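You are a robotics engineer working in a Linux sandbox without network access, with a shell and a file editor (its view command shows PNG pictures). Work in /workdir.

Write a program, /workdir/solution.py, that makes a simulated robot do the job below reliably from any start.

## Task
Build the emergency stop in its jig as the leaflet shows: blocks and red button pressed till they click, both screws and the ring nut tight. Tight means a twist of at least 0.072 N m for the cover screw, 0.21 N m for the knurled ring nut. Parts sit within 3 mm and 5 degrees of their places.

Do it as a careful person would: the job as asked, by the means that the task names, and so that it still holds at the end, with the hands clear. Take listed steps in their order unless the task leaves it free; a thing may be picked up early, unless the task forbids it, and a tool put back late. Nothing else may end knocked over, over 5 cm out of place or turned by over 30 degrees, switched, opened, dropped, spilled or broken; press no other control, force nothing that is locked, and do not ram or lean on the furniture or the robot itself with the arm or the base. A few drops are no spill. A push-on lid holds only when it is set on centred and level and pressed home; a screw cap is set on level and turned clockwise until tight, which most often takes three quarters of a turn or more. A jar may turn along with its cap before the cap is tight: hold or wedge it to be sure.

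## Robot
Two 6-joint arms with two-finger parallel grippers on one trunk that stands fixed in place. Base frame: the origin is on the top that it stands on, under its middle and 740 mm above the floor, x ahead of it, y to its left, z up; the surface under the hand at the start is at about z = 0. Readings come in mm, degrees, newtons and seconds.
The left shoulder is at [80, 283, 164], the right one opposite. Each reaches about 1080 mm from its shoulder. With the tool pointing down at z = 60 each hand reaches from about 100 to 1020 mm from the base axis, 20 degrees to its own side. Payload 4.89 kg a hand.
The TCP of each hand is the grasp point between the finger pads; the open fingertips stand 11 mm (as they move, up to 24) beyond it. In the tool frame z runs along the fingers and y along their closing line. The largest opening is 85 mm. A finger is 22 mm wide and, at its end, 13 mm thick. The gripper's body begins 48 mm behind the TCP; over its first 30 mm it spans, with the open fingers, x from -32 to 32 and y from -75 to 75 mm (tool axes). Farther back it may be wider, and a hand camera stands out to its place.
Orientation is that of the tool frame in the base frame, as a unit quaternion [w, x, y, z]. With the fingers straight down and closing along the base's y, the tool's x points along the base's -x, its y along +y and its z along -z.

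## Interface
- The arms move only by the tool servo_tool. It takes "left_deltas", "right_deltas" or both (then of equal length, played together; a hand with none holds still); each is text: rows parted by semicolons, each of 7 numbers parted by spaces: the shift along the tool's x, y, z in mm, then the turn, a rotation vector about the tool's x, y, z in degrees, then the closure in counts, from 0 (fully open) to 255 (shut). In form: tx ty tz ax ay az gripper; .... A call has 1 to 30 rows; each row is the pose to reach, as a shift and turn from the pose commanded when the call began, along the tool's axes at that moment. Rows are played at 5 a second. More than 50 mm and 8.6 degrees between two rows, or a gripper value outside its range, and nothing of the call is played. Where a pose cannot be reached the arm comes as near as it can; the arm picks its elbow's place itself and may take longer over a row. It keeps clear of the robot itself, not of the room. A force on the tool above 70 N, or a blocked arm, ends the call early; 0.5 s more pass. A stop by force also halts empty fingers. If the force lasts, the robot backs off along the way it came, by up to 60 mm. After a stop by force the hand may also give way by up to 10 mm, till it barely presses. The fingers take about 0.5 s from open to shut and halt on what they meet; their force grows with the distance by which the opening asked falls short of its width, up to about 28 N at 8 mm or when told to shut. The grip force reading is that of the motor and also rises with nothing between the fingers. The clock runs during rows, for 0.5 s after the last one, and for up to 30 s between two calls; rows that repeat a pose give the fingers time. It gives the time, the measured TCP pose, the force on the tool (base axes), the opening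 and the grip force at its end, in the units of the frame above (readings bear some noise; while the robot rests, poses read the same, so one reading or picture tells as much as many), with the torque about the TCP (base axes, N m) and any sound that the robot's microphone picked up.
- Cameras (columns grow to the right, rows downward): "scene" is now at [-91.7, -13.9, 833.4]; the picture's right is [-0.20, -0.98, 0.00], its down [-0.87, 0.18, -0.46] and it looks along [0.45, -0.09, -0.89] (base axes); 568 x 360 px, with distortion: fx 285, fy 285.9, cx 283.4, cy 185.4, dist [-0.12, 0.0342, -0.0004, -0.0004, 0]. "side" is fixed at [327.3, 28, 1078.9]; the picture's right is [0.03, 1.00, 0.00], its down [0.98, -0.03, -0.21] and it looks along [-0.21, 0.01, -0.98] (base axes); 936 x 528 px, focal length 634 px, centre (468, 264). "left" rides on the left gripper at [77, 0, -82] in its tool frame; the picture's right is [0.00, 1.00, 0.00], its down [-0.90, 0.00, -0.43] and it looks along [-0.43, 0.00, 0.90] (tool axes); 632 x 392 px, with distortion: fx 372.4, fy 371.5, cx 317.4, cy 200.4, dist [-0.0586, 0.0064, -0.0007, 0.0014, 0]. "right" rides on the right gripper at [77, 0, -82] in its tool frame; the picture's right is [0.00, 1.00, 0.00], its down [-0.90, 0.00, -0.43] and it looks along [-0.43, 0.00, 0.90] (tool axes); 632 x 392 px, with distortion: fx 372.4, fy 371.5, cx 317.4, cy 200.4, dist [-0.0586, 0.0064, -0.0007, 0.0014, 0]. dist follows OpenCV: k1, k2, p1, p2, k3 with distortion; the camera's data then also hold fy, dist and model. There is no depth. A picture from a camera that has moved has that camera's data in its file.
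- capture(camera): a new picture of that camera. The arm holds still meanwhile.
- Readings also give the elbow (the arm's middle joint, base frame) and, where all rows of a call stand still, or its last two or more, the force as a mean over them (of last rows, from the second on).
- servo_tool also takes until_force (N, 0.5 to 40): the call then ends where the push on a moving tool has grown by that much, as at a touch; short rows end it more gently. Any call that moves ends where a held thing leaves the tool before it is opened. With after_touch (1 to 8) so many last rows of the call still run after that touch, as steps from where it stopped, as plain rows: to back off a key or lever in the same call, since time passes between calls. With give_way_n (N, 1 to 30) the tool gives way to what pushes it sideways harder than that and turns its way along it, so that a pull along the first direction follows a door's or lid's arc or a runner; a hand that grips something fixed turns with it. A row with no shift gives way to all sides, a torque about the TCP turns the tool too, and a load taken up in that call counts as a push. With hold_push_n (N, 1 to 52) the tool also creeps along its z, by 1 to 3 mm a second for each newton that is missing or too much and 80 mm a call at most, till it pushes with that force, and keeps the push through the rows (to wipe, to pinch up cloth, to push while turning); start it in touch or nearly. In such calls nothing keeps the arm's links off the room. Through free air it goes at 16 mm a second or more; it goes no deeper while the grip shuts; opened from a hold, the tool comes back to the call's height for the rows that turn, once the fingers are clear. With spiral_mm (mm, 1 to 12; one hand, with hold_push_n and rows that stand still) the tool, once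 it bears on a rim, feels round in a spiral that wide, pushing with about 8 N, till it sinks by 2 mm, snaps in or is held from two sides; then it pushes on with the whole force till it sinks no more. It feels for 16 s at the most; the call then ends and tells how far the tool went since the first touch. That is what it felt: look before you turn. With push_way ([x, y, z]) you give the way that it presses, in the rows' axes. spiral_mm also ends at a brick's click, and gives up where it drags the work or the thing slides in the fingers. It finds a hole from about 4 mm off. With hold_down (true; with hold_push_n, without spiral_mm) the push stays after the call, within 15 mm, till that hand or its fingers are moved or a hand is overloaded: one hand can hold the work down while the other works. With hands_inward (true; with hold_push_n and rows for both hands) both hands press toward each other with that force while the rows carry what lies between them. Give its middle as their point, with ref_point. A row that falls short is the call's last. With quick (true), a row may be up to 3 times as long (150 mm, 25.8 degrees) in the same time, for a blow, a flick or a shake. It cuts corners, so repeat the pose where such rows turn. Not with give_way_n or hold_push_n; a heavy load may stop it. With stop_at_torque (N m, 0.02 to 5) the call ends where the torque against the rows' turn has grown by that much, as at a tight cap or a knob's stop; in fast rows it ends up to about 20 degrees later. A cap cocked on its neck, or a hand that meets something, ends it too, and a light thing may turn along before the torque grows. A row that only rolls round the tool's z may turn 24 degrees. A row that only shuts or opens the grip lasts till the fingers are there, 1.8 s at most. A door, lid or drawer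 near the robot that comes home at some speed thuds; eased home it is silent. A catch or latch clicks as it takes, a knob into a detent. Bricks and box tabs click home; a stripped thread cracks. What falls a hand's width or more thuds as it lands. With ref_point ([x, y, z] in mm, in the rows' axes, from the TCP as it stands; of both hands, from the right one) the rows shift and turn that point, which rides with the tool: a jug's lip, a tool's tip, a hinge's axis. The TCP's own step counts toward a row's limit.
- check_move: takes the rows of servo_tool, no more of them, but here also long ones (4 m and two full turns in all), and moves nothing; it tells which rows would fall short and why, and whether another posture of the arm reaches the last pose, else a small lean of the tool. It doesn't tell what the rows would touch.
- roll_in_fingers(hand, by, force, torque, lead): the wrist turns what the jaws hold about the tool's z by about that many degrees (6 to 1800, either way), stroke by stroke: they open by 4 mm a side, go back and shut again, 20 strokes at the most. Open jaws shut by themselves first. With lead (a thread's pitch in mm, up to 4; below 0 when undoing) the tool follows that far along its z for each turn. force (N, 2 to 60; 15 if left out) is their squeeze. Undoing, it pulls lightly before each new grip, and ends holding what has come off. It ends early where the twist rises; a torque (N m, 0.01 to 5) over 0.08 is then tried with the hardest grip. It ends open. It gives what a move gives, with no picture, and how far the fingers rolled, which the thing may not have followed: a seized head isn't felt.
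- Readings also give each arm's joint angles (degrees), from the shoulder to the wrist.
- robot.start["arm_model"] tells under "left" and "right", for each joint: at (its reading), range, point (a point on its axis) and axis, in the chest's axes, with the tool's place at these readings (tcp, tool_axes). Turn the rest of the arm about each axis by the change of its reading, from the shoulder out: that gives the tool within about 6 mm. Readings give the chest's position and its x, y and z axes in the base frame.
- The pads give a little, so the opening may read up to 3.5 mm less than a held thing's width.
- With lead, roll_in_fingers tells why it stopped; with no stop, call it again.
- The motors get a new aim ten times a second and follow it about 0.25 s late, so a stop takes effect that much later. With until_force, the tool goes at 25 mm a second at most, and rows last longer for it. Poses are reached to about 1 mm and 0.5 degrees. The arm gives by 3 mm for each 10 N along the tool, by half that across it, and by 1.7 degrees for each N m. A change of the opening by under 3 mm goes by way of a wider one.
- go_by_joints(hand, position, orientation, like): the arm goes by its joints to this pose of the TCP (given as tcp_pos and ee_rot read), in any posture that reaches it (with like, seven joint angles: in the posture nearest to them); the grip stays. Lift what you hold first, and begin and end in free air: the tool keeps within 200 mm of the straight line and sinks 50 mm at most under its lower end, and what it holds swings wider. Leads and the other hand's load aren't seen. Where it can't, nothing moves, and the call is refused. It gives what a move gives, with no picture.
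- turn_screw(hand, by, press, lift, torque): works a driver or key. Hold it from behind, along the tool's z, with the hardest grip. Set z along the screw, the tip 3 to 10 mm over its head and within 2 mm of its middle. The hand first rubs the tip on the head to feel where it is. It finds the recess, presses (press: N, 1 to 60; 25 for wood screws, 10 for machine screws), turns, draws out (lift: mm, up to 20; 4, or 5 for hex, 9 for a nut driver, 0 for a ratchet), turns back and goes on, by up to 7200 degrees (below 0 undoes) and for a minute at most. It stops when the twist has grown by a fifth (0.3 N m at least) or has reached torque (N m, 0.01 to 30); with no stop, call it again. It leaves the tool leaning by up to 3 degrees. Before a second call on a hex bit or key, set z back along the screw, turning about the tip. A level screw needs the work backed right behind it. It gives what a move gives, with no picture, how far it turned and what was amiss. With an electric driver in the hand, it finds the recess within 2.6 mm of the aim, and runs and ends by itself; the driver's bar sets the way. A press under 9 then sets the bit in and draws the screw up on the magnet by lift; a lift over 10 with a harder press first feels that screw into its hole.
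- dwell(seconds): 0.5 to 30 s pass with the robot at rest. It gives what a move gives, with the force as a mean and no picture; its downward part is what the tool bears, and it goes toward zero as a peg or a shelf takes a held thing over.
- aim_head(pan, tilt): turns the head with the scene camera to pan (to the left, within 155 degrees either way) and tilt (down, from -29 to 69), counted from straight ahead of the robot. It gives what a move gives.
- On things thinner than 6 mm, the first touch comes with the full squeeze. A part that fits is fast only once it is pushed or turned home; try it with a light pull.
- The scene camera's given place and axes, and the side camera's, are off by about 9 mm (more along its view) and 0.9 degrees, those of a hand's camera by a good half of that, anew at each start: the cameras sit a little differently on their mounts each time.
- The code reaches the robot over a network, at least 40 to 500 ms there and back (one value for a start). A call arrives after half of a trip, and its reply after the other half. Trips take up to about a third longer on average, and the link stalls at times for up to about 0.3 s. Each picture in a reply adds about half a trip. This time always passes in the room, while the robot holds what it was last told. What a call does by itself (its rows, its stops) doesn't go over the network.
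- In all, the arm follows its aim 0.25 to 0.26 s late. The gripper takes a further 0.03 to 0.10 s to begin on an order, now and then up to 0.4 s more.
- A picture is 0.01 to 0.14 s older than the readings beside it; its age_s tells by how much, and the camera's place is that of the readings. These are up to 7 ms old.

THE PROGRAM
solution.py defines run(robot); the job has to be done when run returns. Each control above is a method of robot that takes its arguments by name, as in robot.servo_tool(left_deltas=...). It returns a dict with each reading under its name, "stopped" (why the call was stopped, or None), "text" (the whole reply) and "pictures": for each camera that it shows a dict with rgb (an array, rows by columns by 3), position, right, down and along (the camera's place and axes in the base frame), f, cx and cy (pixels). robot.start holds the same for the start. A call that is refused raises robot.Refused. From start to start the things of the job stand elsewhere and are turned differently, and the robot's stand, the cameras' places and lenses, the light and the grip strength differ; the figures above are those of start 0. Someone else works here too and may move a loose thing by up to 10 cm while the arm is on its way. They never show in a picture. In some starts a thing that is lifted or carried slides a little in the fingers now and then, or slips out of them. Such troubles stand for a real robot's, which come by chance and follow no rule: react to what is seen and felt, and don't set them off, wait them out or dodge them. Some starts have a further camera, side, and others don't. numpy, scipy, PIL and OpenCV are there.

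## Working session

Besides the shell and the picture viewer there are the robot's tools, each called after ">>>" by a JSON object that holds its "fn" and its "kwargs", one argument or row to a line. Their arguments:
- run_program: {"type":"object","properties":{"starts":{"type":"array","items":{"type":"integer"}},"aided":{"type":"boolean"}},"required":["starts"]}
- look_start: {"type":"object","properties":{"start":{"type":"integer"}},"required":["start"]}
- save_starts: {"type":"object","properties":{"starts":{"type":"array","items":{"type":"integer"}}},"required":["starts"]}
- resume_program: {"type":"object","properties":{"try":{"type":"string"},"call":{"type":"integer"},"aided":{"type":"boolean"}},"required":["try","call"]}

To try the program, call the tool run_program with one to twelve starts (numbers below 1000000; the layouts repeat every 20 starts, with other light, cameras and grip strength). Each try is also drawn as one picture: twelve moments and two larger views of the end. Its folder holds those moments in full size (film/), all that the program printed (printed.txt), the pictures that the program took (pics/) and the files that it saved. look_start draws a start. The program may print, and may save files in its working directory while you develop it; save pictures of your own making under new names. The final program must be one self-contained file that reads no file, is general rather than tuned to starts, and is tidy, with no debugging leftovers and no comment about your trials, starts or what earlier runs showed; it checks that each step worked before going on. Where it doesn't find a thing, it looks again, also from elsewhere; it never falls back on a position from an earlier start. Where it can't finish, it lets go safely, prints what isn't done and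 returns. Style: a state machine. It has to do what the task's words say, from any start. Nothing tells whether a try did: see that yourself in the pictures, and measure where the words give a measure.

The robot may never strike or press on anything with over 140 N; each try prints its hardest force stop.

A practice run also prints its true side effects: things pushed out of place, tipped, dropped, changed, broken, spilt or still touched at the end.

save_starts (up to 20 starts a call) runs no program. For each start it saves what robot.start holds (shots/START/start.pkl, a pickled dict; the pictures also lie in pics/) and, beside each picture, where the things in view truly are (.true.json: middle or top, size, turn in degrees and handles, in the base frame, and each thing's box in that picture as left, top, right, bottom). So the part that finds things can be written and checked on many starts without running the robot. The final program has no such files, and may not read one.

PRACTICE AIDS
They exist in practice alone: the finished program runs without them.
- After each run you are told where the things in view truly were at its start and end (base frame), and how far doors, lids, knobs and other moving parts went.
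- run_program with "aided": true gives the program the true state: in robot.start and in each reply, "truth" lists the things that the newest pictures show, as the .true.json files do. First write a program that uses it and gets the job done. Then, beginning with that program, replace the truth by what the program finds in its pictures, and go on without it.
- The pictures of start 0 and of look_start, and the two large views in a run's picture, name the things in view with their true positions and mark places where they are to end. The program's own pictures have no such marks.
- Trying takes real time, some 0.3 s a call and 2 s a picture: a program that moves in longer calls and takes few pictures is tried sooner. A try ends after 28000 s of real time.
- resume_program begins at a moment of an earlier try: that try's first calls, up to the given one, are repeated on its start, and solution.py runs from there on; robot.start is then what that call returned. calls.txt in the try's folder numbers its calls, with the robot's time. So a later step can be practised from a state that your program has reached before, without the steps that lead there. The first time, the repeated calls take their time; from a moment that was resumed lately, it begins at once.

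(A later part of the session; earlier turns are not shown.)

```bash
cd /workdir; cat src/d_vision.py
```

```text
# ------------------------------------------------------------------ vision

def camera_pose(picture):
    u, _, vt = np.linalg.svd(np.c_[picture["right"], picture["down"], picture["along"]])
    return Pose(np.array(picture["position"], float), u @ vt)


def finger_solids(opening):
    tip, pad = fingertip(opening), opening / 2
    return [solid for s in BOTH for solid in (Solid(tip - 40, tip, 11, 6.5, y=s * (pad + 6.5)),
                                              Solid(tip - 62, tip - 22, 14, 9, y=s * (pad + 13)),
                                              Solid(tip - 68, tip - 38, 18, 17, y=s * (pad + 17)))]


class View:
    """A picture from a hand's camera; sight tells for each pixel how far the robot itself lets it see."""

    def __init__(self, picture, arm, robot_spheres):
        self.rgb, self.arm, self.tool = picture["rgb"].astype(np.float32), arm, arm.pose
        self.size = vec(*self.rgb.shape[1::-1])
        self.focal = vec(picture["f"], picture.get("fy", picture["f"]))
        self.centre = vec(picture["cx"], picture["cy"])
        self.dist = np.array(picture.get("dist", np.zeros(5)), float)
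        fingers = self.paint(self.tool.apply(s.corners) for s in finger_solids(arm.width))
        self.sight = np.full(fingers.shape, np.inf, np.float32)
        spheres = zip(self.pose.inv().apply(robot_spheres[0]), robot_spheres[1])
        for centre, radius in sorted(spheres, key=lambda s: -s[0][2]):
            if centre[2] > 1.5 * radius and norm(centre[:2]) < 1.3 * centre[2] + radius:
                u, v = self.pixels(centre[None])[0]
                cv2.circle(self.sight, (int(u), int(v)), int(self.focal[0] * (radius + 14) / centre[2]),
                           centre[2] - 0.3 * radius, -1)
        self.sight[cv2.dilate(fingers, np.ones((5, 5), np.uint8)) > 0] = 0
        self.blind = np.isfinite(self.sight).astype(np.uint8)

    @property
    def pose(self):
        return self.tool @ self.arm.mount

    @cached_property
    def colours(self):
        """Masks of the colours, judged against the green of the bench."""
        rgb = cv2.GaussianBlur(self.rgb, (0, 0), 0.8) + 4
        greenish = 3 * rgb[..., 1] > 1.1 * rgb.sum(2)
        bench = np.median(rgb[greenish], axis=0) if greenish.mean() > 0.01 else vec(80, 100, 86)
        r, g, b = np.log(rgb / bench).transpose(2, 0, 1)
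        light, r, b = (r + g + b) / 3, r - g, b - g
        red = (r > 0.42) & (r + 0.6 * b > 0.5)
        neutral = (np.hypot(r - 0.2, b - 0.14) < 0.13) & (r + b > 0.17) & (self.blind == 0)
        return {"bench": np.hypot(r, b) < 0.1, "red": red, "green": (r + b < -0.16) & (r < 0),
                "yellow": (b < -0.42) & (np.abs(r - 0.33) < 0.18) & (light > -0.5) | (b < -0.8) & (r > 0.1) & ~red,
                "wood": (r > 0.22) & (r - b > 0.36) & ~red, "blue": (b - 0.5 * r > 0.28) & (self.blind == 0),
                "grey": neutral, "white": neutral & (light > -0.3) & (r - b > 0.08),
                "steel": (r - b < 0.36) & (r + b > 0.17) & (b < 0.25) & ~red & (self.blind == 0),
                "black": (neutral & (light < 0.2)) | ((light < -1) & (r > 0.1) & ~red & (self.blind == 0))}

    def dark_spots(self, size):
        """A mask of what is darker than its surroundings and narrower than so many pixels."""
        light = cv2.GaussianBlur(self.rgb.sum(2), (0, 0), 0.8)
        return light < 0.78 * cv2.morphologyEx(light, cv2.MORPH_CLOSE, np.ones((size, size), np.uint8))

    def pixels(self, points):
        """Where points given in the camera's frame show."""
        k1, k2, p1, p2, k3 = self.dist
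        x, y = (points[:, :2] / np.maximum(points[:, 2:], 5)).T
        r = np.minimum(x * x + y * y, 2.0)
        gain = 1 + r * (k1 + r * (k2 + r * k3))
        return np.c_[x * gain + 2 * p1 * x * y + p2 * (r + 2 * x * x),
                     y * gain + 2 * p2 * x * y + p1 * (r + 2 * y * y)] * self.focal + self.centre

    def project(self, points):
        return self.pixels(self.pose.inv().apply(points))

    def hit(self, pixel, z):
        """The point at height z that shows at this pixel, or None."""
        lens = np.array([[self.focal[0], 0, self.centre[0]], [0, self.focal[1], self.centre[1]], UP])
        pose = self.pose
        ray = pose.R @ np.append(cv2.undistortPoints(np.reshape(pixel, (1, 1, 2)), lens, self.dist), 1)
        return pose.p + ray * (z - pose.p[2]) / ray[2] if ray[2] < -0.3 else None

    def paint(self, clouds):
        """A mask of the convex outlines of these sets of points."""
        mask = np.zeros(self.rgb.shape[:2], np.uint8)
        for cloud in clouds:
            fill_outline(mask, self.project(cloud))
        return mask

    def relief(self, things):
        """For each pixel: the height at which its ray meets one of these upright things."""
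        heights = np.zeros(self.rgb.shape[:2], np.float32)
        sections = [t.pose.apply(s.section(z)) for t in things for s in t.shape.bodies
                    for z in np.linspace(s.z0, s.z1, math.ceil((s.z1 - s.z0) / 4) + 1)]
        for section in sorted(sections, key=lambda points: points[0, 2]):
            if self.pose.inv().apply(section)[:, 2].min() > 10:
                fill_outline(heights, self.project(section), section[0, 2])
        return heights

    def shows(self, points):
        """Whether points given in the camera's frame are in sight."""
        pixels = self.pixels(points)
        u, v = np.clip(pixels, 0, self.size - 1).astype(int).T
        return ((pixels > 6) & (pixels < self.size - 7)).all(1) & (points[:, 2] < self.sight[v, u])

    def nearest_edges(self, pixels, normals, reach):
        """For each pixel: how far along its normal the likeliest edge lies, and how strong it is."""
        steps, profiles = np.arange(-reach - 2.5, reach + 2.6, 0.5), 0
        for side in (-1, 0, 1):
            spots = pixels[:, None] + steps[:, None] * normals[:, None] + side * (normals[:, ::-1] * (1, -1))[:, None]
            profiles += cv2.remap(self.rgb, spots.astype(np.float32), None, cv2.INTER_CUBIC,
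                                  borderMode=cv2.BORDER_REPLICATE) / 3
        slope = 2 * norm(gaussian_filter1d(profiles, 1.2, axis=1, order=1)) * 110 / max(self.rgb[::8, ::8].mean(), 40)
        before, here, after = slope[:, :-2], slope[:, 1:-1], slope[:, 2:]
        steps = steps[1:-1]
        peaks = here * ((here > before) & (here >= after) & (np.abs(steps) <= reach))
        best = np.arange(len(pixels)), (np.sqrt(peaks) * np.exp(-0.5 * (steps / reach) ** 2)).argmax(1)
        between = 0.5 * (before - after)[best] / np.minimum((before - 2 * here + after)[best], -1e-6)
        return steps[best[1]] + 0.5 * np.clip(between, -1, 1), peaks[best]


def fill_outline(mask, pixels, value=1):
    corners = np.round(np.clip(pixels, -3000, 3000) * 16).astype(np.int32)
    cv2.fillConvexPoly(mask, cv2.convexHull(corners), value, shift=4)


@dataclass
class Sighting:
    """A shape in a view; place(x) gives the poses of camera and shape for the unknowns x."""
    view: View
    shape: Shape
    place: callable
    covers: list = ()       # things that may stand before it

    def in_camera(self, x):
        eye, pose = self.place(x)
        return eye.inv() @ pose

    def matches(self, x, reach):
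        """The shape's edge points in sight, with the pixels, normals and weights of the edges found for them."""
        view, (eye, pose), seen = self.view, self.place(x), self.in_camera(x)
        points, along = self.shape.edges(seen.inv().p)
        pixels = view.pixels(seen.apply(points))
        normals = unit(view.pixels(seen.apply(points + 0.2 * along)) - pixels)[:, ::-1] * (-1, 1)
        keep = view.shows(seen.apply(points))
        for thing in self.covers:
            keep &= ~thing.hides(pose.apply(points), eye.p)
        if not keep.any():
            return points[keep], pixels[keep], normals[keep], np.zeros(0)
        offsets, strengths = view.nearest_edges(pixels[keep], normals[keep], reach)
        weights = np.clip((strengths - 3) / 12, 0, 1)
        return points[keep], pixels[keep] + offsets[:, None] * normals[keep], normals[keep], weights


def misses(sightings, found, x):
    """How far each edge point lies from the edge found for it, in pixels."""
    return [((s.view.pixels(s.in_camera(x).apply(points)) - pixels) * normals).sum(1)
            for s, (points, pixels, normals, _) in zip(sightings, found)]


def adjust(sightings, found, x, spread, reach):
    """One robust Gauss-Newton step for unknowns that are zero, give or take spread."""
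    first, *moved = [np.concatenate(misses(sightings, found, x + e)) for e in (0, *0.01 * np.eye(len(x)))]
    slopes, prior = (np.array(moved) - first).T / 0.01, 0.25 / np.square(spread)
    weights, step = np.concatenate([f[3] for f in found]), 0 * x
    for scale in np.geomspace(reach, max(0.3, reach / 5), 6):
        weighted = slopes.T * weights / (1 + ((first + slopes @ step) / scale) ** 2)
        step = -np.linalg.solve(weighted @ slopes + np.diag(prior), weighted @ first + prior * x)
    return x + step


def fit_edges(sightings, spread, reaches=(5, 3, 2, 1.5), x=None):
    """The unknowns that lay the shapes' edges on those in the pictures, and for each
    sighting the share of its edge points that then agree."""
    x = np.zeros(len(spread)) if x is None else x
    for reach in reaches:
        found = [s.matches(x, reach) for s in sightings]
        x = adjust(sightings, found, x, spread, reach)
    return x, [float((np.minimum(3 * f[3], 1) * (np.abs(m) < 0.8)).sum() / (len(m) + 2))
               for m, f in zip(misses(sightings, found, x), found)]


def slid(pose, x):
    """The pose moved over the bench by x[0], x[1] and turned about the vertical by x[2]."""
    return pose.turned(x[2] * UP).shifted(vec(x[0], x[1], 0))


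def nudged(pose, x):
    """The pose shifted by x[:3] and turned by x[3:6] in its own axes."""
    return pose @ Pose(x[:3], turn(x[3:6]))


def best_fit(sighting, spread, starts, reaches=(3, 2, 1.5)):
    """Fits from one start after another, till the edges agree well; gives the best unknowns and agreement."""
    best = None, -1.0
    for start in starts:
        x, (agreement,) = fit_edges([sighting], spread, reaches, np.array(start, float))
        if agreement > best[1] + 0.03:
            best = x, agreement
        if agreement > 0.7:
            break
    return best


def refine(view, shape, pose, covers=()):
    """The pose on the bench that fits the picture's edges best, and how well they agree."""
    eye = view.pose
    starts = [0 * UP] + [norm(eye.p - pose.p) / 60 * toward(pose.yaw + a) for a in (0, 180, 90, 270)]
    x, agreement = best_fit(Sighting(view, shape, lambda x: (eye, slid(pose, x)), covers), (4, 4, 8), starts)
    return slid(pose, x), agreement


def fit_held(view, shape, pose, search):
    """The pose in the tool frame of a thing between the pads, and its agreement.
    With search, it may have slid or swung by several mm."""
    pivot, down = vec(0, 0, 15), -view.tool.R[2] * (1, 0, 1)
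    step = math.degrees(2.5 / norm(pose.apply(shape.corners) - pivot).max())    # moves its far end by 2.5 mm

    def held(x):
        return pose.turned(step * x[3:6], pivot).shifted(x[:3] + 2.5 * x[6] * down)

    sighting = Sighting(view, shape, lambda x: (view.arm.mount, held(x)))
    x, agreement = best_fit(sighting, (0.5, 0.3, 0.5, 0.3, 0.3, 0.15, 0.1), [np.zeros(7)])
    if search and agreement < 0.7:
        starts = sorted(itertools.product(range(-3, 4), range(-1, 4)), key=lambda s: abs(s[0]) + abs(s[1]))
        other = best_fit(sighting, (0.5, 0.3, 0.5, 0.5, 2, 0.15, 2), [(0, 0, 0, 0, a, 0, b) for a, b in starts])
        if other[0][6] < 3.6 and other[1] - 0.015 * (abs(other[0][4]) + abs(other[0][6])) > agreement + 0.05:
            x, agreement = other
    return held(x), agreement


def fit_height(view, shape, seat, covers):
    """How far a part stands above its seat, and how well the edges then agree."""
    sighting = Sighting(view, shape, lambda x: (view.pose, seat.shifted(x)), covers)
    x, agreement = best_fit(sighting, (0.3, 0.3, 4), [z * UP for z in (0, 2.5, 5, 8)])
    return x[2], agreement


def calibrate(arm, views, rough, jig, case):
    """Fits the camera's place on the hand to views of the jig (rough: its pose as each view has it).
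    Gives that place, the poses of jig and case, and how well each view agrees."""
    found = []
    for view, pose in zip(views, rough):
        alone = Sighting(view, JIG, lambda x, view=view, pose=pose: (view.pose, nudged(pose, x)))
        found.append(alone.matches(fit_edges([alone], (6, 6, 10, 1, 1, 2), (12, 8, 5, 3, 2))[0], 1.5))

    def sightings(shape, place):
        return [Sighting(v, shape, lambda x, v=v: (v.tool @ nudged(arm.mount, x), place(x))) for v in views]

    def jig_at(x):
        return slid(jig, x[6:9])

    def case_at(x):
        return slid(case, x[6:9] + x[9:12])

    x, spread = np.zeros(12), (5, 5, 8, 1, 1, 1, 10, 10, 3, 0.7, 0.7, 0.7)
    for reach in (30, 10, 3):
        x = adjust(sightings(JIG, jig_at), found, x, spread, reach)
    x, agreements = fit_edges(sightings(JIG, jig_at) + sightings(CASE, case_at), spread, (3, 2, 1.5, 1.5), x)
    return nudged(arm.mount, x), jig_at(x), case_at(x), np.reshape(agreements, (2, -1))


# ----------------------------------------------------------------- finding

STANDING, ON_SIDE, ON_END, UPSIDE_DOWN = (0, 0, 0), (90, 0, 0), (0, 90, 0), (180, 0, 0)
RESTS = {JIG: [STANDING], TRAY: [STANDING], LEAFLET: [(0, 26, 0)], DRIVER: [(0, 87.5, 0)],
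         CONTACT: [STANDING, ON_SIDE, ON_END], TERMINAL: [STANDING, ON_SIDE, ON_END, UPSIDE_DOWN],
         COVER: [STANDING, ON_END, ON_SIDE], RING: [STANDING, (0, 78, 0)], NUT: [STANDING, ON_END],
         SCREW: [(0, 87, 0)], BUTTON: [(0, 60, 0), UPSIDE_DOWN]}
ATTITUDES = Rotation.random(160, 0).as_matrix()
NEUTRALS = ("grey", "steel", "black", "white")
IN_TRAY = {SCREW: -25.0, RING: 12.0, NUT: 0.0, BUTTON: -10.0}     # a part's foot above the tray's top, in its holder


@dataclass
class Find:
    pose: Pose
    overlap: float
    ground: float
    likely: float           # a bonus for the way of resting
    agreement: float = 0.0
    heads: list = ()        # for each screw head of the shape that should show: whether it does

    @property
    def fit(self):
        return self.overlap + 0.4 * self.agreement + 0.3 * (np.mean(self.heads or 0.5) - 0.5)

    @property
    def score(self):
        return self.fit + self.likely

    def credible(self, shape):
        return self.fit + max(self.likely, -0.05) > 0.85 and self.agreement > (0.3 if shape in (DRIVER, SCREW) else 0.55)


def resting(shape, axes):
    """The pose with these axes in which the shape rests on the bench, with its middle over the origin."""
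    x, y, _ = axes @ shape.middle
    return Pose(-vec(x, y, (shape.corners @ axes[2]).min()), axes)


def climb(shape, pose, score, free=False):
    """The best pose near this one, by steps that get smaller, and its score.
    Unless it is free, the shape only slides and turns on the bench."""
    best, size = score(pose), np.ptp(shape.corners, axis=0).max()
    step, level = np.clip(0.06 * size, 3, 40), np.eye(3)[:2]
    shifts = np.eye(3) if free else level
    spins = [*level] * free + [UP] * bool(shape.period > 0 or pose.tilt > 5)
    for share in 0.5 ** np.arange(4):
        for _ in range(12):
            tries = [pose.shifted(s * share * step * axis) for s in BOTH for axis in shifts]
            tries += [pose.turned(s * share * 8 * axis, pose.apply(shape.middle)) for s in BOTH for axis in spins]
            scores = [score(q) for q in tries]
            if max(scores) <= best:
                break
            best, pose = max(scores), tries[int(np.argmax(scores))]
    return pose, best


class Finder:
    """Looks in one view for a shape, by laying its outline on the patches of its colour."""

    def __init__(self, view, shape, others):
        self.view, self.shape, self.others = view, shape, others
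        self.solids = [s for s in shape.bodies if s.colour == shape.colour]
        self.to_camera = view.pose.inv()
        self.unseen = 0.03 if shape is LEAFLET else 0.25    # how much a hidden part of the outline counts against it
        alike = [t.pose.apply(s.corners) for t in others for s in t.shape.solids
                 if t.shape is LEAFLET or s.colour == shape.colour or (shape.colour in NEUTRALS and s.colour != "wood")]
        taken = view.paint(corners for corners in alike if self.to_camera.apply(corners)[:, 2].min() > 10)
        self.relief = view.relief([t for t in others if not t.loose and t.shape is not LEAFLET])
        taken = cv2.dilate(taken, np.ones((7, 7), np.uint8))
        tops = [t.pose.p[2] + t.shape.solids[0].z1 for t in others if t.fitted and t.shape in (COVER, RING)]
        for top in tops if shape in (NUT, SCREW) else ():
            taken[(np.abs(self.relief - top) < 0.1) & view.dark_spots(91 if shape is NUT else 25)] = 0
        own = (view.colours[shape.colour] & (taken == 0)).astype(np.uint8)
        own = cv2.morphologyEx(own, cv2.MORPH_CLOSE, np.ones((3, 3), np.uint8))
        self.patches = cv2.findContours(own, cv2.RETR_EXTERNAL, cv2.CHAIN_APPROX_SIMPLE)[0]
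        self.own = cv2.drawContours(own, self.patches, -1, 1, -1)
        self.ground = view.colours["bench"] | view.colours["wood"]
        against = np.where((view.blind | taken) > 0, self.unseen, np.where(self.ground, 1.0, 0.45))
        self.against = (against * (1 - self.own)).astype(np.float32)

    def outlines(self, pose, ground):
        return [self.view.pixels(self.to_camera.apply(np.maximum(pose.apply(s.corners), (-1e4, -1e4, ground))))
                for s in self.solids]

    def height(self, pose, ground):
        """What is higher than this on a ray hides the shape."""
        return max(pose.apply(self.shape.middle)[2], ground) + 6

    def overlap(self, pose, ground):
        shared, joined = self.areas(pose, ground)
        return shared / joined

    def areas(self, pose, ground):
        """The shared and the joined area of the outline and the pixels of its colour in and near it."""
        outlines = self.outlines(pose, ground)
        low, high = np.vstack(outlines).min(0), np.vstack(outlines).max(0)
        band = int(np.clip(0.25 * min(np.ptp(o, axis=0).max() for o in outlines), 3, 60))
        (u0, v0), (u1, v1) = np.clip([low - band, high + band + 1], 0, self.view.size).astype(int)
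        if u1 - u0 < 4 or v1 - v0 < 4:
            return 0.0, 1.0
        inside = np.zeros((v1 - v0, u1 - u0), np.uint8)
        for outline in outlines:
            fill_outline(inside, outline - (u0, v0))
        own, seen = self.own[v0:v1, u0:u1], cv2.countNonZero(inside)
        near = cv2.dilate(inside, np.ones((2 * band + 1, 2 * band + 1), np.uint8))
        whole = seen if (low > 0).all() and (high < self.view.size).all() else max(seen, area_of(outlines))
        against, hidden = self.against[v0:v1, u0:u1], self.relief[v0:v1, u0:u1] > self.height(pose, ground)
        against = cv2.mean(np.where(hidden, 0.2 * against, against), inside)[0] * seen + self.unseen * (whole - seen)
        return cv2.countNonZero(own & inside), cv2.countNonZero(own & near) + against + 1

    def rests(self, pixel):
        """The ways that the shape may rest where this pixel shows: (pose, height of the ground, bonus)."""
        shape, ground, rests = self.shape, 0.0, []
        for base in self.others:
            if base.shape in (TRAY, JIG) and shape not in (TRAY, JIG, LEAFLET):
                top = base.shape.solids[0]
                spot = self.view.hit(pixel, top.z1 + 10)
                if spot is not None and (np.abs(base.pose.inv().apply(spot)[:2]) < top.half[:2] + 3).all():
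                    ground = top.z1
                    if base.shape is TRAY and shape in IN_TRAY:
                        rests.append((upright(z=ground + IN_TRAY[shape], yaw=base.pose.yaw), ground, 0.1))
        behind = float(self.relief[int(pixel[1]), int(pixel[0])])
        for z, tilt in itertools.product([ground] + [behind] * (behind > max(ground, 20) + 5), RESTS[shape]):
            rests.append((resting(shape, turn(tilt)).raised(z), z, -0.05 * (tilt != RESTS[shape][0] or z > ground)))
        return rests

    def finds_at(self, pixel, area):
        finds = []
        for rest, ground, likely in self.rests(pixel):
            period = 360 if rest.tilt > 5 else self.shape.period
            starts = []
            for solid in self.solids if self.shape is DRIVER else [max(self.solids, key=lambda s: s.half.prod())]:
                spot = self.view.hit(pixel, max(rest.apply(solid.middle)[2], ground + 2))
                if spot is None or norm(spot[:2]) > 700 or spot[0] < ROOM[0][0]:
                    continue
                pose = rest.shifted((spot - rest.apply(solid.middle)) * (1 - UP))
                if self.unseen / 2 < area / max(area_of(self.outlines(pose, ground)), 1) < 5:
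                    starts += [pose.turned(yaw * UP, spot) for yaw in np.arange(0, max(period, 1), 20)]
            if self.shape is LEAFLET:   # it faces the robot's work
                starts = [q for q in starts if abs(wrap(q.yaw - bearing(q.p - self.others[0].pose.p))) < 60]
            starts.sort(key=lambda q: -self.overlap(q, ground))
            chosen = starts[:1] + [q for q in starts[1:] if q.angle_to(starts[0]) > 50][:1]
            finds += [Find(*climb(self.shape, q, lambda q: self.overlap(q, ground)), ground, likely) for q in chosen]
        return finds

    def on_bench(self, patch):
        """Whether the bench or a fixed thing on it shows round the patch."""
        rim = cv2.drawContours(np.zeros_like(self.own), [patch], -1, 1, 21) > self.own
        return (self.ground | (self.relief > 0))[rim].mean() > 0.15

    def covers(self, pose):
        return [t for t in self.others if norm(t.middle - pose.p) < 220]

    def heads(self, pose):
        """For each screw head on the shape that is near and faces the camera: whether another colour shows there."""
        points = [s.middle for s in self.shape.solids if s.flat and s.colour == "steel"]
        seen = self.to_camera @ pose
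        points = seen.apply(np.reshape(points, (-1, 3)))
        points = points[self.view.shows(points) & (norm(points) < 290) & (unit(points) @ seen.R[:, 2] < -0.4)]
        u, v = np.round(self.view.pixels(points)).astype(int).T
        return list(~self.view.colours[self.shape.colour][v, u])

    def refined(self, find):
        pose, agreement = refine(self.view, self.shape, find.pose, self.covers(find.pose))
        overlap = self.overlap(pose, find.ground)
        if overlap >= find.overlap - 0.08:
            find = replace(find, pose=pose, overlap=max(overlap, find.overlap))
        return replace(find, agreement=agreement, heads=self.heads(find.pose))

    def finds(self, near=None, within=150.0):
        """The likely poses of the shape in the view (near a point, if one is given), best first."""
        finds = []
        patches = (p for p in sorted(self.patches, key=cv2.contourArea, reverse=True)
                   if cv2.contourArea(p) >= 8 and self.on_bench(p))
        for moments in map(cv2.moments, itertools.islice(patches, 12)):
            pixel = vec(moments["m10"], moments["m01"]) / moments["m00"]
            spot = self.view.hit(pixel, 25)
            if spot is not None and (near is None or norm((spot - near)[:2]) < within):
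                finds += self.finds_at(pixel, moments["m00"])
        finds = sorted((f for f in finds if f.overlap > 0.35), key=lambda f: -f.overlap - f.likely)[:6]
        return sorted(map(self.refined, finds), key=lambda f: -f.score)

    def again(self, thing):
        """The find at the place where the thing is thought to be."""
        return self.refined(Find(thing.pose, self.overlap(thing.pose, thing.ground), thing.ground, 0.05))


def joint_overlap(finders, pose, ground=0.0):
    shared, joined = np.sum([finder.areas(pose, ground) for finder in finders], axis=0)
    return shared / joined


def seen_by_all(finders, find, free=False):
    """The find as it fits the views of all these finders together; if free, at any tilt and height."""
    middle = find.pose.apply(finders[0].shape.middle)

    def place(x):
        return find.pose.turned(x[3:], middle).shifted(x[:3]) if free else slid(find.pose, x)

    sightings = [Sighting(f.view, f.shape, lambda x, f=f: (f.view.pose, place(x)), f.covers(find.pose))
                 for f in finders]
    x, agreements = fit_edges(sightings, (2, 2, 2, 3, 3, 3) if free else (4, 4, 8))
    agreement = np.average(agreements, weights=np.add(agreements, 0.3))
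    thin = 0.1 * (finders[0].shape is SCREW and agreement > 0.5)    # its patch falls short of its outline
    return replace(find, pose=place(x), overlap=joint_overlap(finders, place(x), find.ground) + thin,
                   agreement=agreement, heads=[head for f in finders for head in f.heads(place(x))])


def leaning_finds(finders, rough):
    """The finds of a thing that leans on another one, from the (finder, find) pairs that take it to lie flat."""
    shape, others, finds = finders[0].shape, finders[0].others, []

    def overlap(pose):
        return joint_overlap(finders, pose)

    def lifted(finder, find):
        sight = finder.view.pose.p - find.pose.apply(shape.middle)
        return max((find.pose.shifted(rise * sight / sight[2]) for rise in range(-40, 71, 5)), key=overlap)

    starts = sorted(itertools.starmap(lifted, rough), key=overlap, reverse=True)[:4]
    turned = [Pose(q.apply(shape.middle) - axes @ shape.middle, axes) for q in starts[:1] for axes in ATTITUDES]
    for start in starts + sorted(turned, key=overlap, reverse=True)[:4]:
        pose, shared = climb(shape, start, overlap, free=True)
        flips = [180 * axis for axis in pose.R.T[:2]] if shape.period and shared > 0.6 else []
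        for flip in [0 * UP] + flips:
            find = seen_by_all(finders, Find(pose.turned(flip, pose.apply(shape.middle)), shared, 0.0, -0.12), True)
            thing = Thing("", shape, find.pose)
            lowest = find.pose.apply(shape.corners)[:, 2].min()
            if lowest > -3 and (lowest < 3 or any(thing.touches(other, 3) for other in others)):
                finds.append(replace(find, ground=max(lowest, 0.0)))
    return finds


def lettered(view, ring):
    """Whether the lettering shows on the upper face of the legend ring, which is at this pose."""
    circles = np.array([[r * toward(a) + 4 * UP for a in range(360)] for r in (16, 18, 20, 22)])
    points = view.pose.inv().apply(ring.apply(circles.reshape(-1, 3)))
    u, v = np.clip(np.round(view.pixels(points)), 0, view.size - 1).astype(int).T
    light = view.rgb[v, u, :2].sum(1).reshape(4, 360)
    dark = light < 0.75 * median_filter(light, (1, 61), mode="wrap")
    return dark.ravel()[view.shows(points)].mean() > 0.02


def area_of(outlines):
    return sum(cv2.contourArea(cv2.convexHull(o.astype(np.float32))) for o in outlines)


def find_leaflet(views, jig):
    """The pose of the standing leaflet, of which each view may show only a part, or None."""
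    finders, fits = [Finder(view, LEAFLET, [jig]) for view in views], []

    def printed(pose):
        return sum((v.paint([pose.apply(LEAFLET.corners)]) & v.colours["yellow"]).sum() for v in views) > 40

    for rough in [find.pose for finder in finders for find in finder.finds()[:2] if printed(find.pose)]:
        sightings = [Sighting(v, LEAFLET, lambda x, v=v: (v.pose, slid(rough, x))) for v in views]
        x, agreements = fit_edges(sightings, (20, 20, 8), (30, 20, 12, 8, 5, 3, 2))
        fits.append((joint_overlap(finders, slid(rough, x)) + 0.5 * max(agreements), slid(rough, x)))
    return max(fits, key=lambda fit: fit[0])[1] if fits else None
```

```bash
cd /workdir; cat src/e_motion.py; cat src/g_scout.py
```

```text
# ------------------------------------------------------------------ motion

FREE_GAP = 14.0     # kept from things on the way between two places
PARKED_GAP = 40.0   # kept between the arms on top of what the robot itself asks for
TIME_LIMIT = 2700.0


@dataclass(eq=False)
class Load:
    """A thing in the fingers, its pose in the tool frame and its width."""
    thing: Thing
    pose: Pose
    width: float
    end: Pose = None        # the tool's pose where the thing is to go
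    rough: bool = False     # it was taken anyhow, only to be moved
    before: object = None   # the load as the other hand had it, if it was passed on


def tool_spheres(opening, load=None):
    spheres = gripper_spheres(opening)
    if load is None:
        return spheres
    centres, radii = load.thing.shape.spheres
    return join([spheres, (load.pose.apply(centres), radii)])


def arms_gap(a, b, between_hands=25.0):
    """By how much two arms (sphere groups) are farther apart than the robot asks for."""
    links_a, links_b = join(a[:3]), join(b[:3])
    return np.min([gap(links_a, links_b) - 48, gap(links_a, b[3]) - 25,
                   gap(a[3], links_b) - 25, gap(a[3], b[3]) - between_hands], axis=0)


class Arm:
    """One arm: its readings, the pose it was last sent to (aim), and its moves."""

    def __init__(self, rig, hand):
        self.rig, self.hand = rig, hand
        start = rig.readings
        self.base = np.add(start["arm_model"][hand]["point"][0], start["chest position"])
        self.aim, self.aim_doubt = self.pose, 1.0
        self.mount = self.pose.inv() @ camera_pose(start["pictures"][hand])
        self.opening, self.load = 85.0, None

    def read(self, name):
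        return np.array(self.rig.readings[f"{self.hand}_{name}"], float)

    @property
    def pose(self):
        return Pose(self.read("tcp_pos"), Rotation.from_quat(np.roll(self.read("ee_rot"), -1)).as_matrix())

    @property
    def force(self):
        return self.read("contact_force")

    @property
    def width(self):
        return float(self.read("width"))

    @property
    def partner(self):
        return self.rig.arms[OTHER[self.hand]]

    # What the arm takes up, and how much room it has.

    def skeleton(self, poses):
        return Skeleton(self.hand, self.base, np.array([q.p for q in poses]), np.array([q.R for q in poses]))

    def tool(self):
        return tool_spheres(max(self.width, self.opening), self.load)

    def body(self, poses=None, tool=None):
        return self.skeleton(poses or [self.pose]).spheres(tool or self.tool())

    def own_room(self, poses, tool):
        """By how much each gap to the arm itself, the mast and the walls exceeds its least (poses x kinds)."""
        bones = self.skeleton(poses)
        upper, fore, wrist, hand = bones.spheres(tool)
        centres, radii = whole = join([upper, fore, wrist, hand])
        walls = np.minimum(centres - ROOM[0], ROOM[1] - centres).min(-1) - radii
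        post = column(self.partner.base)
        return np.c_[np.where(bones.reachable, 500, -500), gap(wrist, upper) - 45, gap(hand, upper) - 22,
                     gap(hand, fore) - 10, gap(whole, MAST) - 12, gap(hand, post) - 25,
                     gap(join([fore, wrist]), post) - 48, walls[:, len(upper[1]):].min(1)]

    def bench_room(self, poses, tool, without=()):
        """The least gap to the bench and the things on it, for each pose."""
        centres, radii = spheres = join(self.body(poses, tool)[1:])
        lowest = (centres[..., 2] - radii).min(1)
        gaps = [lowest - self.rig.floor]
        for thing in self.rig.standing():
            if thing not in without and thing.top + 60 > lowest.min():
                gaps.append(thing.gap(spheres) - thing.doubt)
        return np.min(gaps, axis=0)

    def room(self, poses, tool):
        return np.c_[self.own_room(poses, tool), self.bench_room(poses, tool) - FREE_GAP,
                     arms_gap(self.body(poses, tool), self.partner.body())]

    def stations(self, heights, roll):
        """Upright poses round the arm's base, with its last joint at this angle."""
        spots = [pointing_down(self.base * (1 - UP) + radius * toward(angle) + z * UP)
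                 for z in heights for radius in (290, 390, 490, 590) for angle in range(-140, 141, 20)]
        return [pointing_down(q.p, heading + roll) for q, heading in zip(spots, self.skeleton(spots).heading)]

    def lookouts(self, target, distance, aside=0.0):
        """Roomy poses from which the camera sees the target that far ahead (and aside), nearest first."""
        poses = [pointing_down(0 * UP, yaw, lean) for lean in (0, -15, 15) for yaw in range(0, 360, 30)]
        poses = [q.shifted(target - (q @ self.mount).apply([aside, -0.06 * distance, distance])) for q in poses]
        tool = self.tool()
        room = np.c_[self.own_room(poses, tool), self.bench_room(poses, tool) - FREE_GAP].min(1)
        costs = [self.aim.angle_to(q) + 10 * (180 - q.tilt) + 8 * max(30 - r, 0) for q, r in zip(poses, room)]
        return [poses[i] for i in np.argsort(costs) if room[i] > 5]

    def view_of(self, picture):
        links = [(c[0], r) for c, r in self.body()[:3] + self.partner.body()]
        feet = beads(self.base * (1 - UP), self.partner.base * (1 - UP), 64, 2)
        return View(picture, self, join(links + [feet, MAST, MAST_BAR.spheres()]))

    def look(self):
        return self.view_of(self.rig.call("capture", camera=self.hand)["pictures"][self.hand])

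    # Paths.

    def between(self, a, b, step, angle=8.0):
        """Poses after a up to b, turning the way that the last joint can go."""
        bones = self.skeleton([a, b])
        leans, yaws = [swing(-UP, q.R[:, 2]) for q in (a, b)], []
        for q, lean, rough in zip((a, b), leans, bones.heading + bones.roll):
            yaws.append(rough + wrap(bearing((turn(-lean) @ q.R @ DOWNWARD)[:, 0]) - rough))
        if a.angle_to(b) < 30:
            yaws[1] = yaws[0] + wrap(yaws[1] - yaws[0])
        count = max(1, math.ceil(norm(b.p - a.p) / step),
                    math.ceil((norm(leans[1] - leans[0]) + abs(yaws[1] - yaws[0])) / angle))
        share = np.arange(1, count + 1)[:, None] / count
        axes = turn(leans[0] + share * (leans[1] - leans[0])) @ turn((yaws[0] + share * (yaws[1] - yaws[0])) * UP)
        return [Pose(p, R @ DOWNWARD) for p, R in zip(a.p + share * (b.p - a.p), axes)]

    def route(self, goal, tool):
        """The corners of a clear way to the goal: a lazy search over a grid of stations."""
        ends = [self.aim, goal]
        end_room = self.room(ends, tool)
        if end_room[1].min() < -FREE_GAP:
            raise Blocked(f"the {self.hand} arm has no room at its goal")
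        lifts = [(end.at_height(z), np.minimum(room, 0)) for end, room in zip(ends, end_room)
                 for z in (end.p[2] + 40, 200, 270, 340, 430, 540, 650) if z > end.p[2]]
        rolls = np.clip(self.skeleton(ends).roll, -150, 150)
        grid = [q for roll in rolls for q in self.stations((220, 340, 480, 650), roll)]
        nodes = ends + [q for q, _ in lifts] + grid
        room = self.room(nodes, tool)
        least = np.vstack([end_room] + [r for _, r in lifts] + [0 * room[-len(grid):]])
        keep = np.flatnonzero((room >= np.minimum(least, 0) - 1).all(1))
        nodes, least = [nodes[i] for i in keep], np.minimum(room[keep], 0) - 1.5
        bones = self.skeleton(nodes)
        places = np.c_[bones.p, 1.5 * bones.roll, 2 * bones.heading, 100 * bones.R[:, :, 2]]
        costs, clear = norm(places[:, None] - places) + 60, set()
        for _ in range(400):
            before = dijkstra(costs, indices=1, return_predecessors=True)[1]
            way = [0]
            while way[-1] not in (1, -9999):
                way.append(before[way[-1]])
            if way[-1] != 1:
                break
            for i, j in zip(way, way[1:]):
                if (i, j) not in clear:
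                    poses = [nodes[i]] + self.between(nodes[i], nodes[j], 16, 6)
                    if (np.abs(np.diff(self.skeleton(poses).roll)).max() > 40
                            or (self.room(poses, tool) < np.minimum(least[i], least[j])).any()):
                        costs[i, j] = costs[j, i] = 0
                        break
                    clear.add((i, j))
            else:
                return [nodes[i] for i in way]
        raise Blocked(f"the {self.hand} arm finds no clear way")

    # Moves.

    def rows(self, poses):
        closure = int(round(np.clip(3 * (85 - self.opening), 0, 255)))
        steps = [self.aim.inv() @ q for q in poses]
        return "; ".join(" ".join(f"{v:.2f}" for v in (*d.p, *rotvec_of(d.R))) + f" {closure}" for d in steps)

    def send(self, poses, **options):
        """Plays one call's worth of poses; tells whether it was stopped on the way."""
        reply = self.rig.call("servo_tool", **{f"{self.hand}_deltas": self.rows(poses)}, **options)
        goal, here = poses[-1], self.pose
        self.aim_doubt += 0.02 + (norm(goal.p - self.aim.p) / 200) ** 2
        stopped = bool(reply["stopped"]) or "out of reach" in reply["text"]
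        if stopped or "hold_push_n" in options:
            self.take_aim()
        elif norm(self.force) < 2:
            trust = self.aim_doubt / (self.aim_doubt + 1)
            self.aim_doubt *= 1 - trust
            self.aim = goal.turned(trust * rotvec_of(here.R @ goal.R.T)).shifted(trust * (here.p - goal.p))
        else:
            self.aim = goal
        if "left the tool" in str(reply["stopped"]):
            self.rig.call("dwell", seconds=1)
        self.check_load()
        return stopped

    def take_aim(self):
        """After a call that steered by itself: the aim is the pose without the arm's give."""
        here = self.pose
        give = here.R.T @ self.force * vec(0.15, 0.15, 0.3) * (norm(self.force) > 2)
        self.aim, self.aim_doubt = here.shifted(-here.R @ give), 2.0

    def check_load(self):
        if self.load and self.opening == 0 and self.width < 0.35 * self.load.width:
            thing, self.load = self.load.thing, None
            thing.lose(self.pose.p)
            raise Dropped(f"the {thing.name} has left the {self.hand} hand")

    def play(self, poses, **options):
        while poses:
            count = 1
            while count < min(30, len(poses)) and self.aim.angle_to(poses[count]) < 165:
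                count += 1
            if self.send(poses[:count], **options):
                return True
            poses = poses[count:]
        return False

    def line(self, goal, step=25.0, rest=0):
        """Straight to the goal, through free air."""
        if self.play(self.between(self.aim, goal, step) + [goal] * rest):
            raise Blocked(f"the {self.hand} arm was stopped short of its goal")

    def touch(self, goal, force=3.0, step=4.0):
        """Slowly toward the goal; tells whether something was met first."""
        return self.play(self.between(self.aim, goal, step), until_force=force)

    def settle(self, goal, within=0.8):
        """To the goal, correcting until the reading agrees with it."""
        if norm(self.aim.p - goal.p) > 1 or self.aim.angle_to(goal) > 0.5:
            self.line(goal, 10)
        for _ in range(6):
            error = self.pose.p - goal.p
            if norm(error) < within:
                break
            self.line(self.aim.shifted(-0.6 * error))

    def go(self, goal):
        """To the goal by a clear way."""
        self.follow(self.route(goal, self.tool()))

    def follow(self, corners):
        poses = [q for a, b in zip(corners, corners[1:]) for q in self.between(a, b, 32 if self.load else 45)]
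        if self.play(poses + corners[-1:] * 2):
            raise Blocked(f"the {self.hand} arm was stopped on its way")

    def travel(self, goal, onward=()):
        """To the goal, once the other arm has left room there and at the onward poses."""
        self.make_room([goal, *onward])
        try:
            corners = self.route(goal, self.tool())
        except Blocked:
            over = [end.at_height(max(end.p[2], 270)) for end in (self.aim, goal)]
            self.make_room([goal, *onward, *over, *self.between(*over, 150, 60)])
            corners = self.route(goal, self.tool())
        self.follow(corners)

    def draw_up(self, z):
        """Straight up to this height, yielding sideways so that a wedged load does not lift what it is in."""
        if norm(self.force[:2]) < 2:
            return self.line(self.aim.at_height(z), 6)
        self.play(self.between(self.aim, self.aim.at_height(z), 2), give_way_n=1.5)
        self.take_aim()
        self.line(self.aim.at_height(z), 6)

    def back_off(self, distance):
        self.line(self.aim.shifted(-distance * self.aim.R[:, 2]))

    def open(self, opening):
        self.opening = opening
        self.send([self.aim] * 3)

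    def parking(self, body):
        """Where this arm can stand clear of the other one's body (at several poses), best first."""
        spots = self.stations((430, 650), float(np.clip(self.skeleton([self.aim]).roll[0], -120, 120)))
        tool = self.tool()
        fits = np.c_[self.own_room(spots, tool), self.bench_room(spots, tool) - 2 * FREE_GAP].min(1) > 5
        spots = [self.aim] + [q for q, ok in zip(spots, fits) if ok]
        (centres, radii), *rest = self.body(spots, tool)
        fixed = len(column(self.base)[1])
        mine = [(centres[:, fixed:], radii[fixed:]), *rest]
        gaps = np.min([arms_gap(mine, [(c[i], r) for c, r in body]) for i in range(len(body[0][0]))], axis=0)
        costs = np.array([norm(q.p - self.aim.p) for q in spots]) - 20 * np.minimum(gaps, 2 * PARKED_GAP)
        if gaps[0] > PARKED_GAP:
            costs[0] = -np.inf
        return [(spots[i], gaps[i]) for i in np.argsort(costs) if gaps[i] > 0]

    def make_room(self, poses):
        """Parks the other arm where it leaves room for this one at these poses."""
        other = self.partner
        for attempt in range(2):
            for spot, _ in other.parking(self.body([self.aim] + poses))[:4]:
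                if spot is other.aim or succeeds(other.go, spot):
                    return
            if attempt == 0 and not any(succeeds(self.go, q) for q, _ in self.parking(other.body())[1:4]):
                break
        raise Blocked(f"the {other.hand} arm cannot get out of the way")


def succeeds(move, *arguments):
    try:
        move(*arguments)
    except Blocked:
        return False
    return True


class Rig:
    """The robot, its latest readings and what is known of the bench."""

    def __init__(self, robot, things):
        self.robot, self.readings, self.things = robot, dict(robot.start), things
        self.floor = 300.0      # the hands stay above this until the bench has been seen
        self.clicks, self.deadline = 0, self.readings["t"] + TIME_LIMIT
        self.arms = {hand: Arm(self, hand) for hand in SIDE}

    def call(self, control, **arguments):
        if self.readings["t"] > self.deadline:
            self.deadline = math.inf
            raise OutOfTime
        try:
            reply = getattr(self.robot, control)(**arguments)
        except self.robot.Refused as refusal:
            raise Blocked(f"{control} was refused: {refusal}") from refusal
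        self.readings.update(reply)
        self.clicks += any(sound in str(reply.get("heard")) for sound in ("snap", "click"))
        return reply

    def holder(self, thing):
        return next((arm for arm in self.arms.values() if arm.load and arm.load.thing is thing), None)

    def standing(self):
        """The things whose place is known and that are in no hand."""
        return [t for t in self.things if t.pose is not None and not self.holder(t)]


# ----------------------------------------------------------------- looking

OVERVIEWS = ((230, 190, 180), (230, 190, 0), (200, 300, 90), (330, 120, -90), (150, 120, 135), (380, 260, -135))
CALIBRATION_VIEWS = ((210, 0), (250, 60), (200, -30), (260, -70), (190, 25), (230, -10), (280, 40), (220, 50))


class Scout:
    """Finds the things on the bench with the hands' cameras."""

    def __init__(self, rig):
        self.rig = rig
        self.mistakes = []      # finds that did not hold, as things

    def free_arms(self):
        return [arm for arm in self.rig.arms.values() if not arm.load]

    @staticmethod
    def look_from(arm, pose):
        """The view from this pose, as a list that is empty if the arm cannot get there."""
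        arm.opening = 85.0
        return [arm.look()] if succeeds(arm.travel, pose) else []

    def overviews(self):
        """Views of the bench from high up, each from another place."""
        for (x, y, yaw), arm in itertools.product(OVERVIEWS, self.free_arms()):
            side = SIDE[arm.hand]
            yield from self.look_from(arm, pointing_down([x, side * y, 480], side * yaw))

    def closeups(self, point, distances=(210, 300), sides=2):
        """Views of a point from several distances and sides."""
        for distance in distances:
            options = [(arm, pose) for arm in sorted(self.free_arms(), key=lambda a: norm(a.aim.p - point))
                       for pose in arm.lookouts(point, distance)]
            used = []
            for arm, pose in options:
                if len(used) < sides and all(pose.angle_to(q) > 80 for q in used):
                    used.append(pose)
                    yield from self.look_from(arm, pose)

    def finder(self, view, thing):
        return Finder(view, thing.shape, [t for t in self.rig.standing() if t is not thing])

    def mistaken(self, thing, find):
        """Whether a find like this one has been looked at closely before, and did not hold."""
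        for wrong in (t for t in self.mistakes if t.shape is thing.shape):
            apart, alike = norm(find.pose.apply(wrong.shape.middle) - wrong.middle), find.pose.R[2] @ wrong.pose.R[2]
            if (apart < 8 and abs(alike) > 0.9) if find.credible(thing.shape) else apart < 30:
                return True
        return False

    def credible(self, thing, finds):
        """Those of the finds that may be the thing, best first."""
        return sorted((f for f in finds if f.credible(thing.shape) and not self.mistaken(thing, f)),
                      key=lambda f: -f.score)

    def leads(self, thing, finds):
        """Those of the finds that may be the thing as it leans on another one, best first."""
        least = 0.6 if thing.shape.colour in NEUTRALS else 0.35
        finds = [f for f in finds if f.overlap > least and self.close_to_others(thing, f.pose)]
        return sorted((f for f in finds if not self.mistaken(thing, f)), key=lambda f: -f.score)

    def close_to_others(self, thing, pose):
        return any(replace(thing, pose=pose).touches(other, 15) for other in self.rig.standing() if other is not thing)

    def finds(self, views, thing, near=None):
        return self.credible(thing, [find for view in views for find in self.finder(view, thing).finds(near)])

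    def disbelieve(self, thing):
        self.mistakes.append(replace(thing))
        thing.pose = None

    def spot(self, views, thing, near=None):
        """Gives the thing the pose of its best find, if there is one."""
        finds = self.finds(views, thing, near)
        if finds:
            thing.pose, thing.ground, thing.doubt = finds[0].pose, finds[0].ground, 2.0
        return bool(finds)

    def locate(self, thing):
        """Looks for a thing: where it was last, then over the whole bench, then place by place."""
        places = [vec(x, y, 0) for x in (130, 290, 0) for y in (0, -190, 190, -380, 380)]
        rounds = [() if thing.trail is None else self.closeups(thing.trail), self.overviews()]
        for views in rounds + [self.closeups(place, (280,), 1) for place in places]:
            finds = []
            for view in views:
                finds += self.finder(view, thing).finds()
                if self.follow(thing, self.credible(thing, finds)):
                    return
            if self.follow(thing, self.leads(thing, finds)[:4]):
                return
        self.mistakes = []
        raise Failed(f"the {thing.name} is nowhere to be seen")

    def follow(self, thing, finds):
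        """Examines one find after another; tells whether one of them is the thing."""
        for find in finds:
            if not self.mistaken(thing, find):
                thing.pose, thing.ground, thing.doubt = find.pose, find.ground, 2.0
                if self.examine(thing):
                    return True
        return False

    def examine(self, thing):
        """Looks closely from several sides how the thing rests; tells whether it is there."""
        finders = [self.finder(view, thing) for view in self.closeups(thing.middle, (230,), 3)]
        finds = self.joint_finds(finders, thing)
        sure = self.credible(thing, finds)
        rough = [f for f in finds if f.overlap > 0.7 and (f.agreement > 0.4 or thing.shape.colour not in NEUTRALS)]
        if not sure + rough:
            self.disbelieve(thing)
            return False
        find = max(sure or rough, key=lambda f: f.score)
        thing.pose, thing.ground = likest(find.pose, thing.pose, thing.shape), find.ground
        thing.doubt, thing.rough = 1.0, not sure
        return True

    def joint_finds(self, finders, thing):
        """The poses near the thing's own that fit all the finders' views."""
        middle, shape = thing.middle, thing.shape
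        rough = [(finder, find) for finder in finders for find in finder.finds(middle, 110) + [finder.again(thing)]
                 if find.overlap > 0.35 and norm(find.pose.apply(shape.middle) - middle) < 70]
        flat = [replace(f, pose=f.pose.turned(yaw * UP, f.pose.apply(shape.middle)), likely=min(f.likely, 0))
                for _, f in rough if f.overlap > 0.6 or f.agreement > 0.6
                for yaw in range(0, 360, 90 if shape.period and f.pose.tilt > 5 else 360)]
        finds = [seen_by_all(finders, find) for find in flat]
        if len(finders) > 1 and (self.close_to_others(thing, thing.pose) or not self.credible(thing, finds)):
            finds += leaning_finds(finders, rough)
        solid = [t for t in self.rig.standing() if t.fitted and shape.two_faced]
        return [f for f in finds if all(t.gap((f.pose.apply(shape.corners), 0)) > -3 for t in solid)]

    def confirm(self, view, thing):
        """Measures a thing in a close view; one that is not there loses its pose."""
        middle, finder = thing.middle, self.finder(view, thing)
        again = finder.again(thing)
        finds = self.credible(thing, finder.finds(middle) + [again])
        if finds:
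            find = max(finds, key=lambda f: f.score + 0.3 * (norm(f.pose.apply(thing.shape.middle) - middle) < 20))
            thing.pose, thing.ground, thing.doubt = likest(find.pose, thing.pose, thing.shape), find.ground, 1.0
        elif thing.doubt > 1 or again.overlap < 0.6:
            thing.lose(middle)

    def neighbour_moved(self, view, target):
        """Follows the loose things round the target; tells whether one of them has been moved."""
        moved = False
        for thing in self.rig.standing():
            if thing is not target and thing.loose and norm(thing.middle - target.middle) < 200:
                finds = self.finds([view], thing, thing.middle)
                shifts = [norm(f.pose.apply(thing.shape.middle) - thing.middle) for f in finds]
                if finds and min(shifts) > 15 and finds[0].overlap > 0.8 and finds[0].agreement > 0.7:
                    thing.pose, thing.ground, moved = finds[0].pose, finds[0].ground, True
        return moved

    def calibrate(self, arm, jig):
        """Finds the camera's place on the hand from views of the jig.  Gives the jig's pose and,
        for each way round that the case may lie, its pose and agreement."""
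        views, rough = [], []
        for distance, aside in CALIBRATION_VIEWS:
            poses = arm.lookouts(jig.middle, distance, aside)
            poses.sort(key=lambda q: -min([80] + [q.angle_to(view.tool) for view in views]))
            for view in itertools.islice((v for q in poses[:3] for v in self.look_from(arm, q)), 1):
                for find in Finder(view, JIG, []).finds(jig.pose.p, 60)[:1]:
                    views.append(view)
                    rough.append(likest(find.pose, jig.pose, JIG))
            if len(views) >= 5:
                fits = [calibrate(arm, views, rough, jig.pose, jig.pose.turned(yaw * UP)) for yaw in (0, 180)]
                mount, pose, _, agreements = max(fits, key=lambda fit: fit[3][1].mean())
                if agreements[0].mean() > 0.6 and agreements[1].mean() > 0.7:
                    arm.mount = mount
                    return pose, [(fit[2], fit[3][1].mean()) for fit in fits]
        raise Failed(f"the {arm.hand} camera's views of the jig do not agree")


def likest(pose, other, shape):
    """Among the poses in which the shape looks the same, the one that is turned most like the other."""
    if shape.two_faced and pose.R[:, 2] @ other.R[:, 2] < 0:
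        pose = shape.turned_over(pose)
    if shape.period == 0 and pose.R[2, 2] * other.R[2, 2] > 0.996:
        return Pose(pose.p, other.R)
    twins = [pose] + [pose @ upright(yaw=180)] * (shape.period == 180)
    return min(twins, key=other.angle_to)
```

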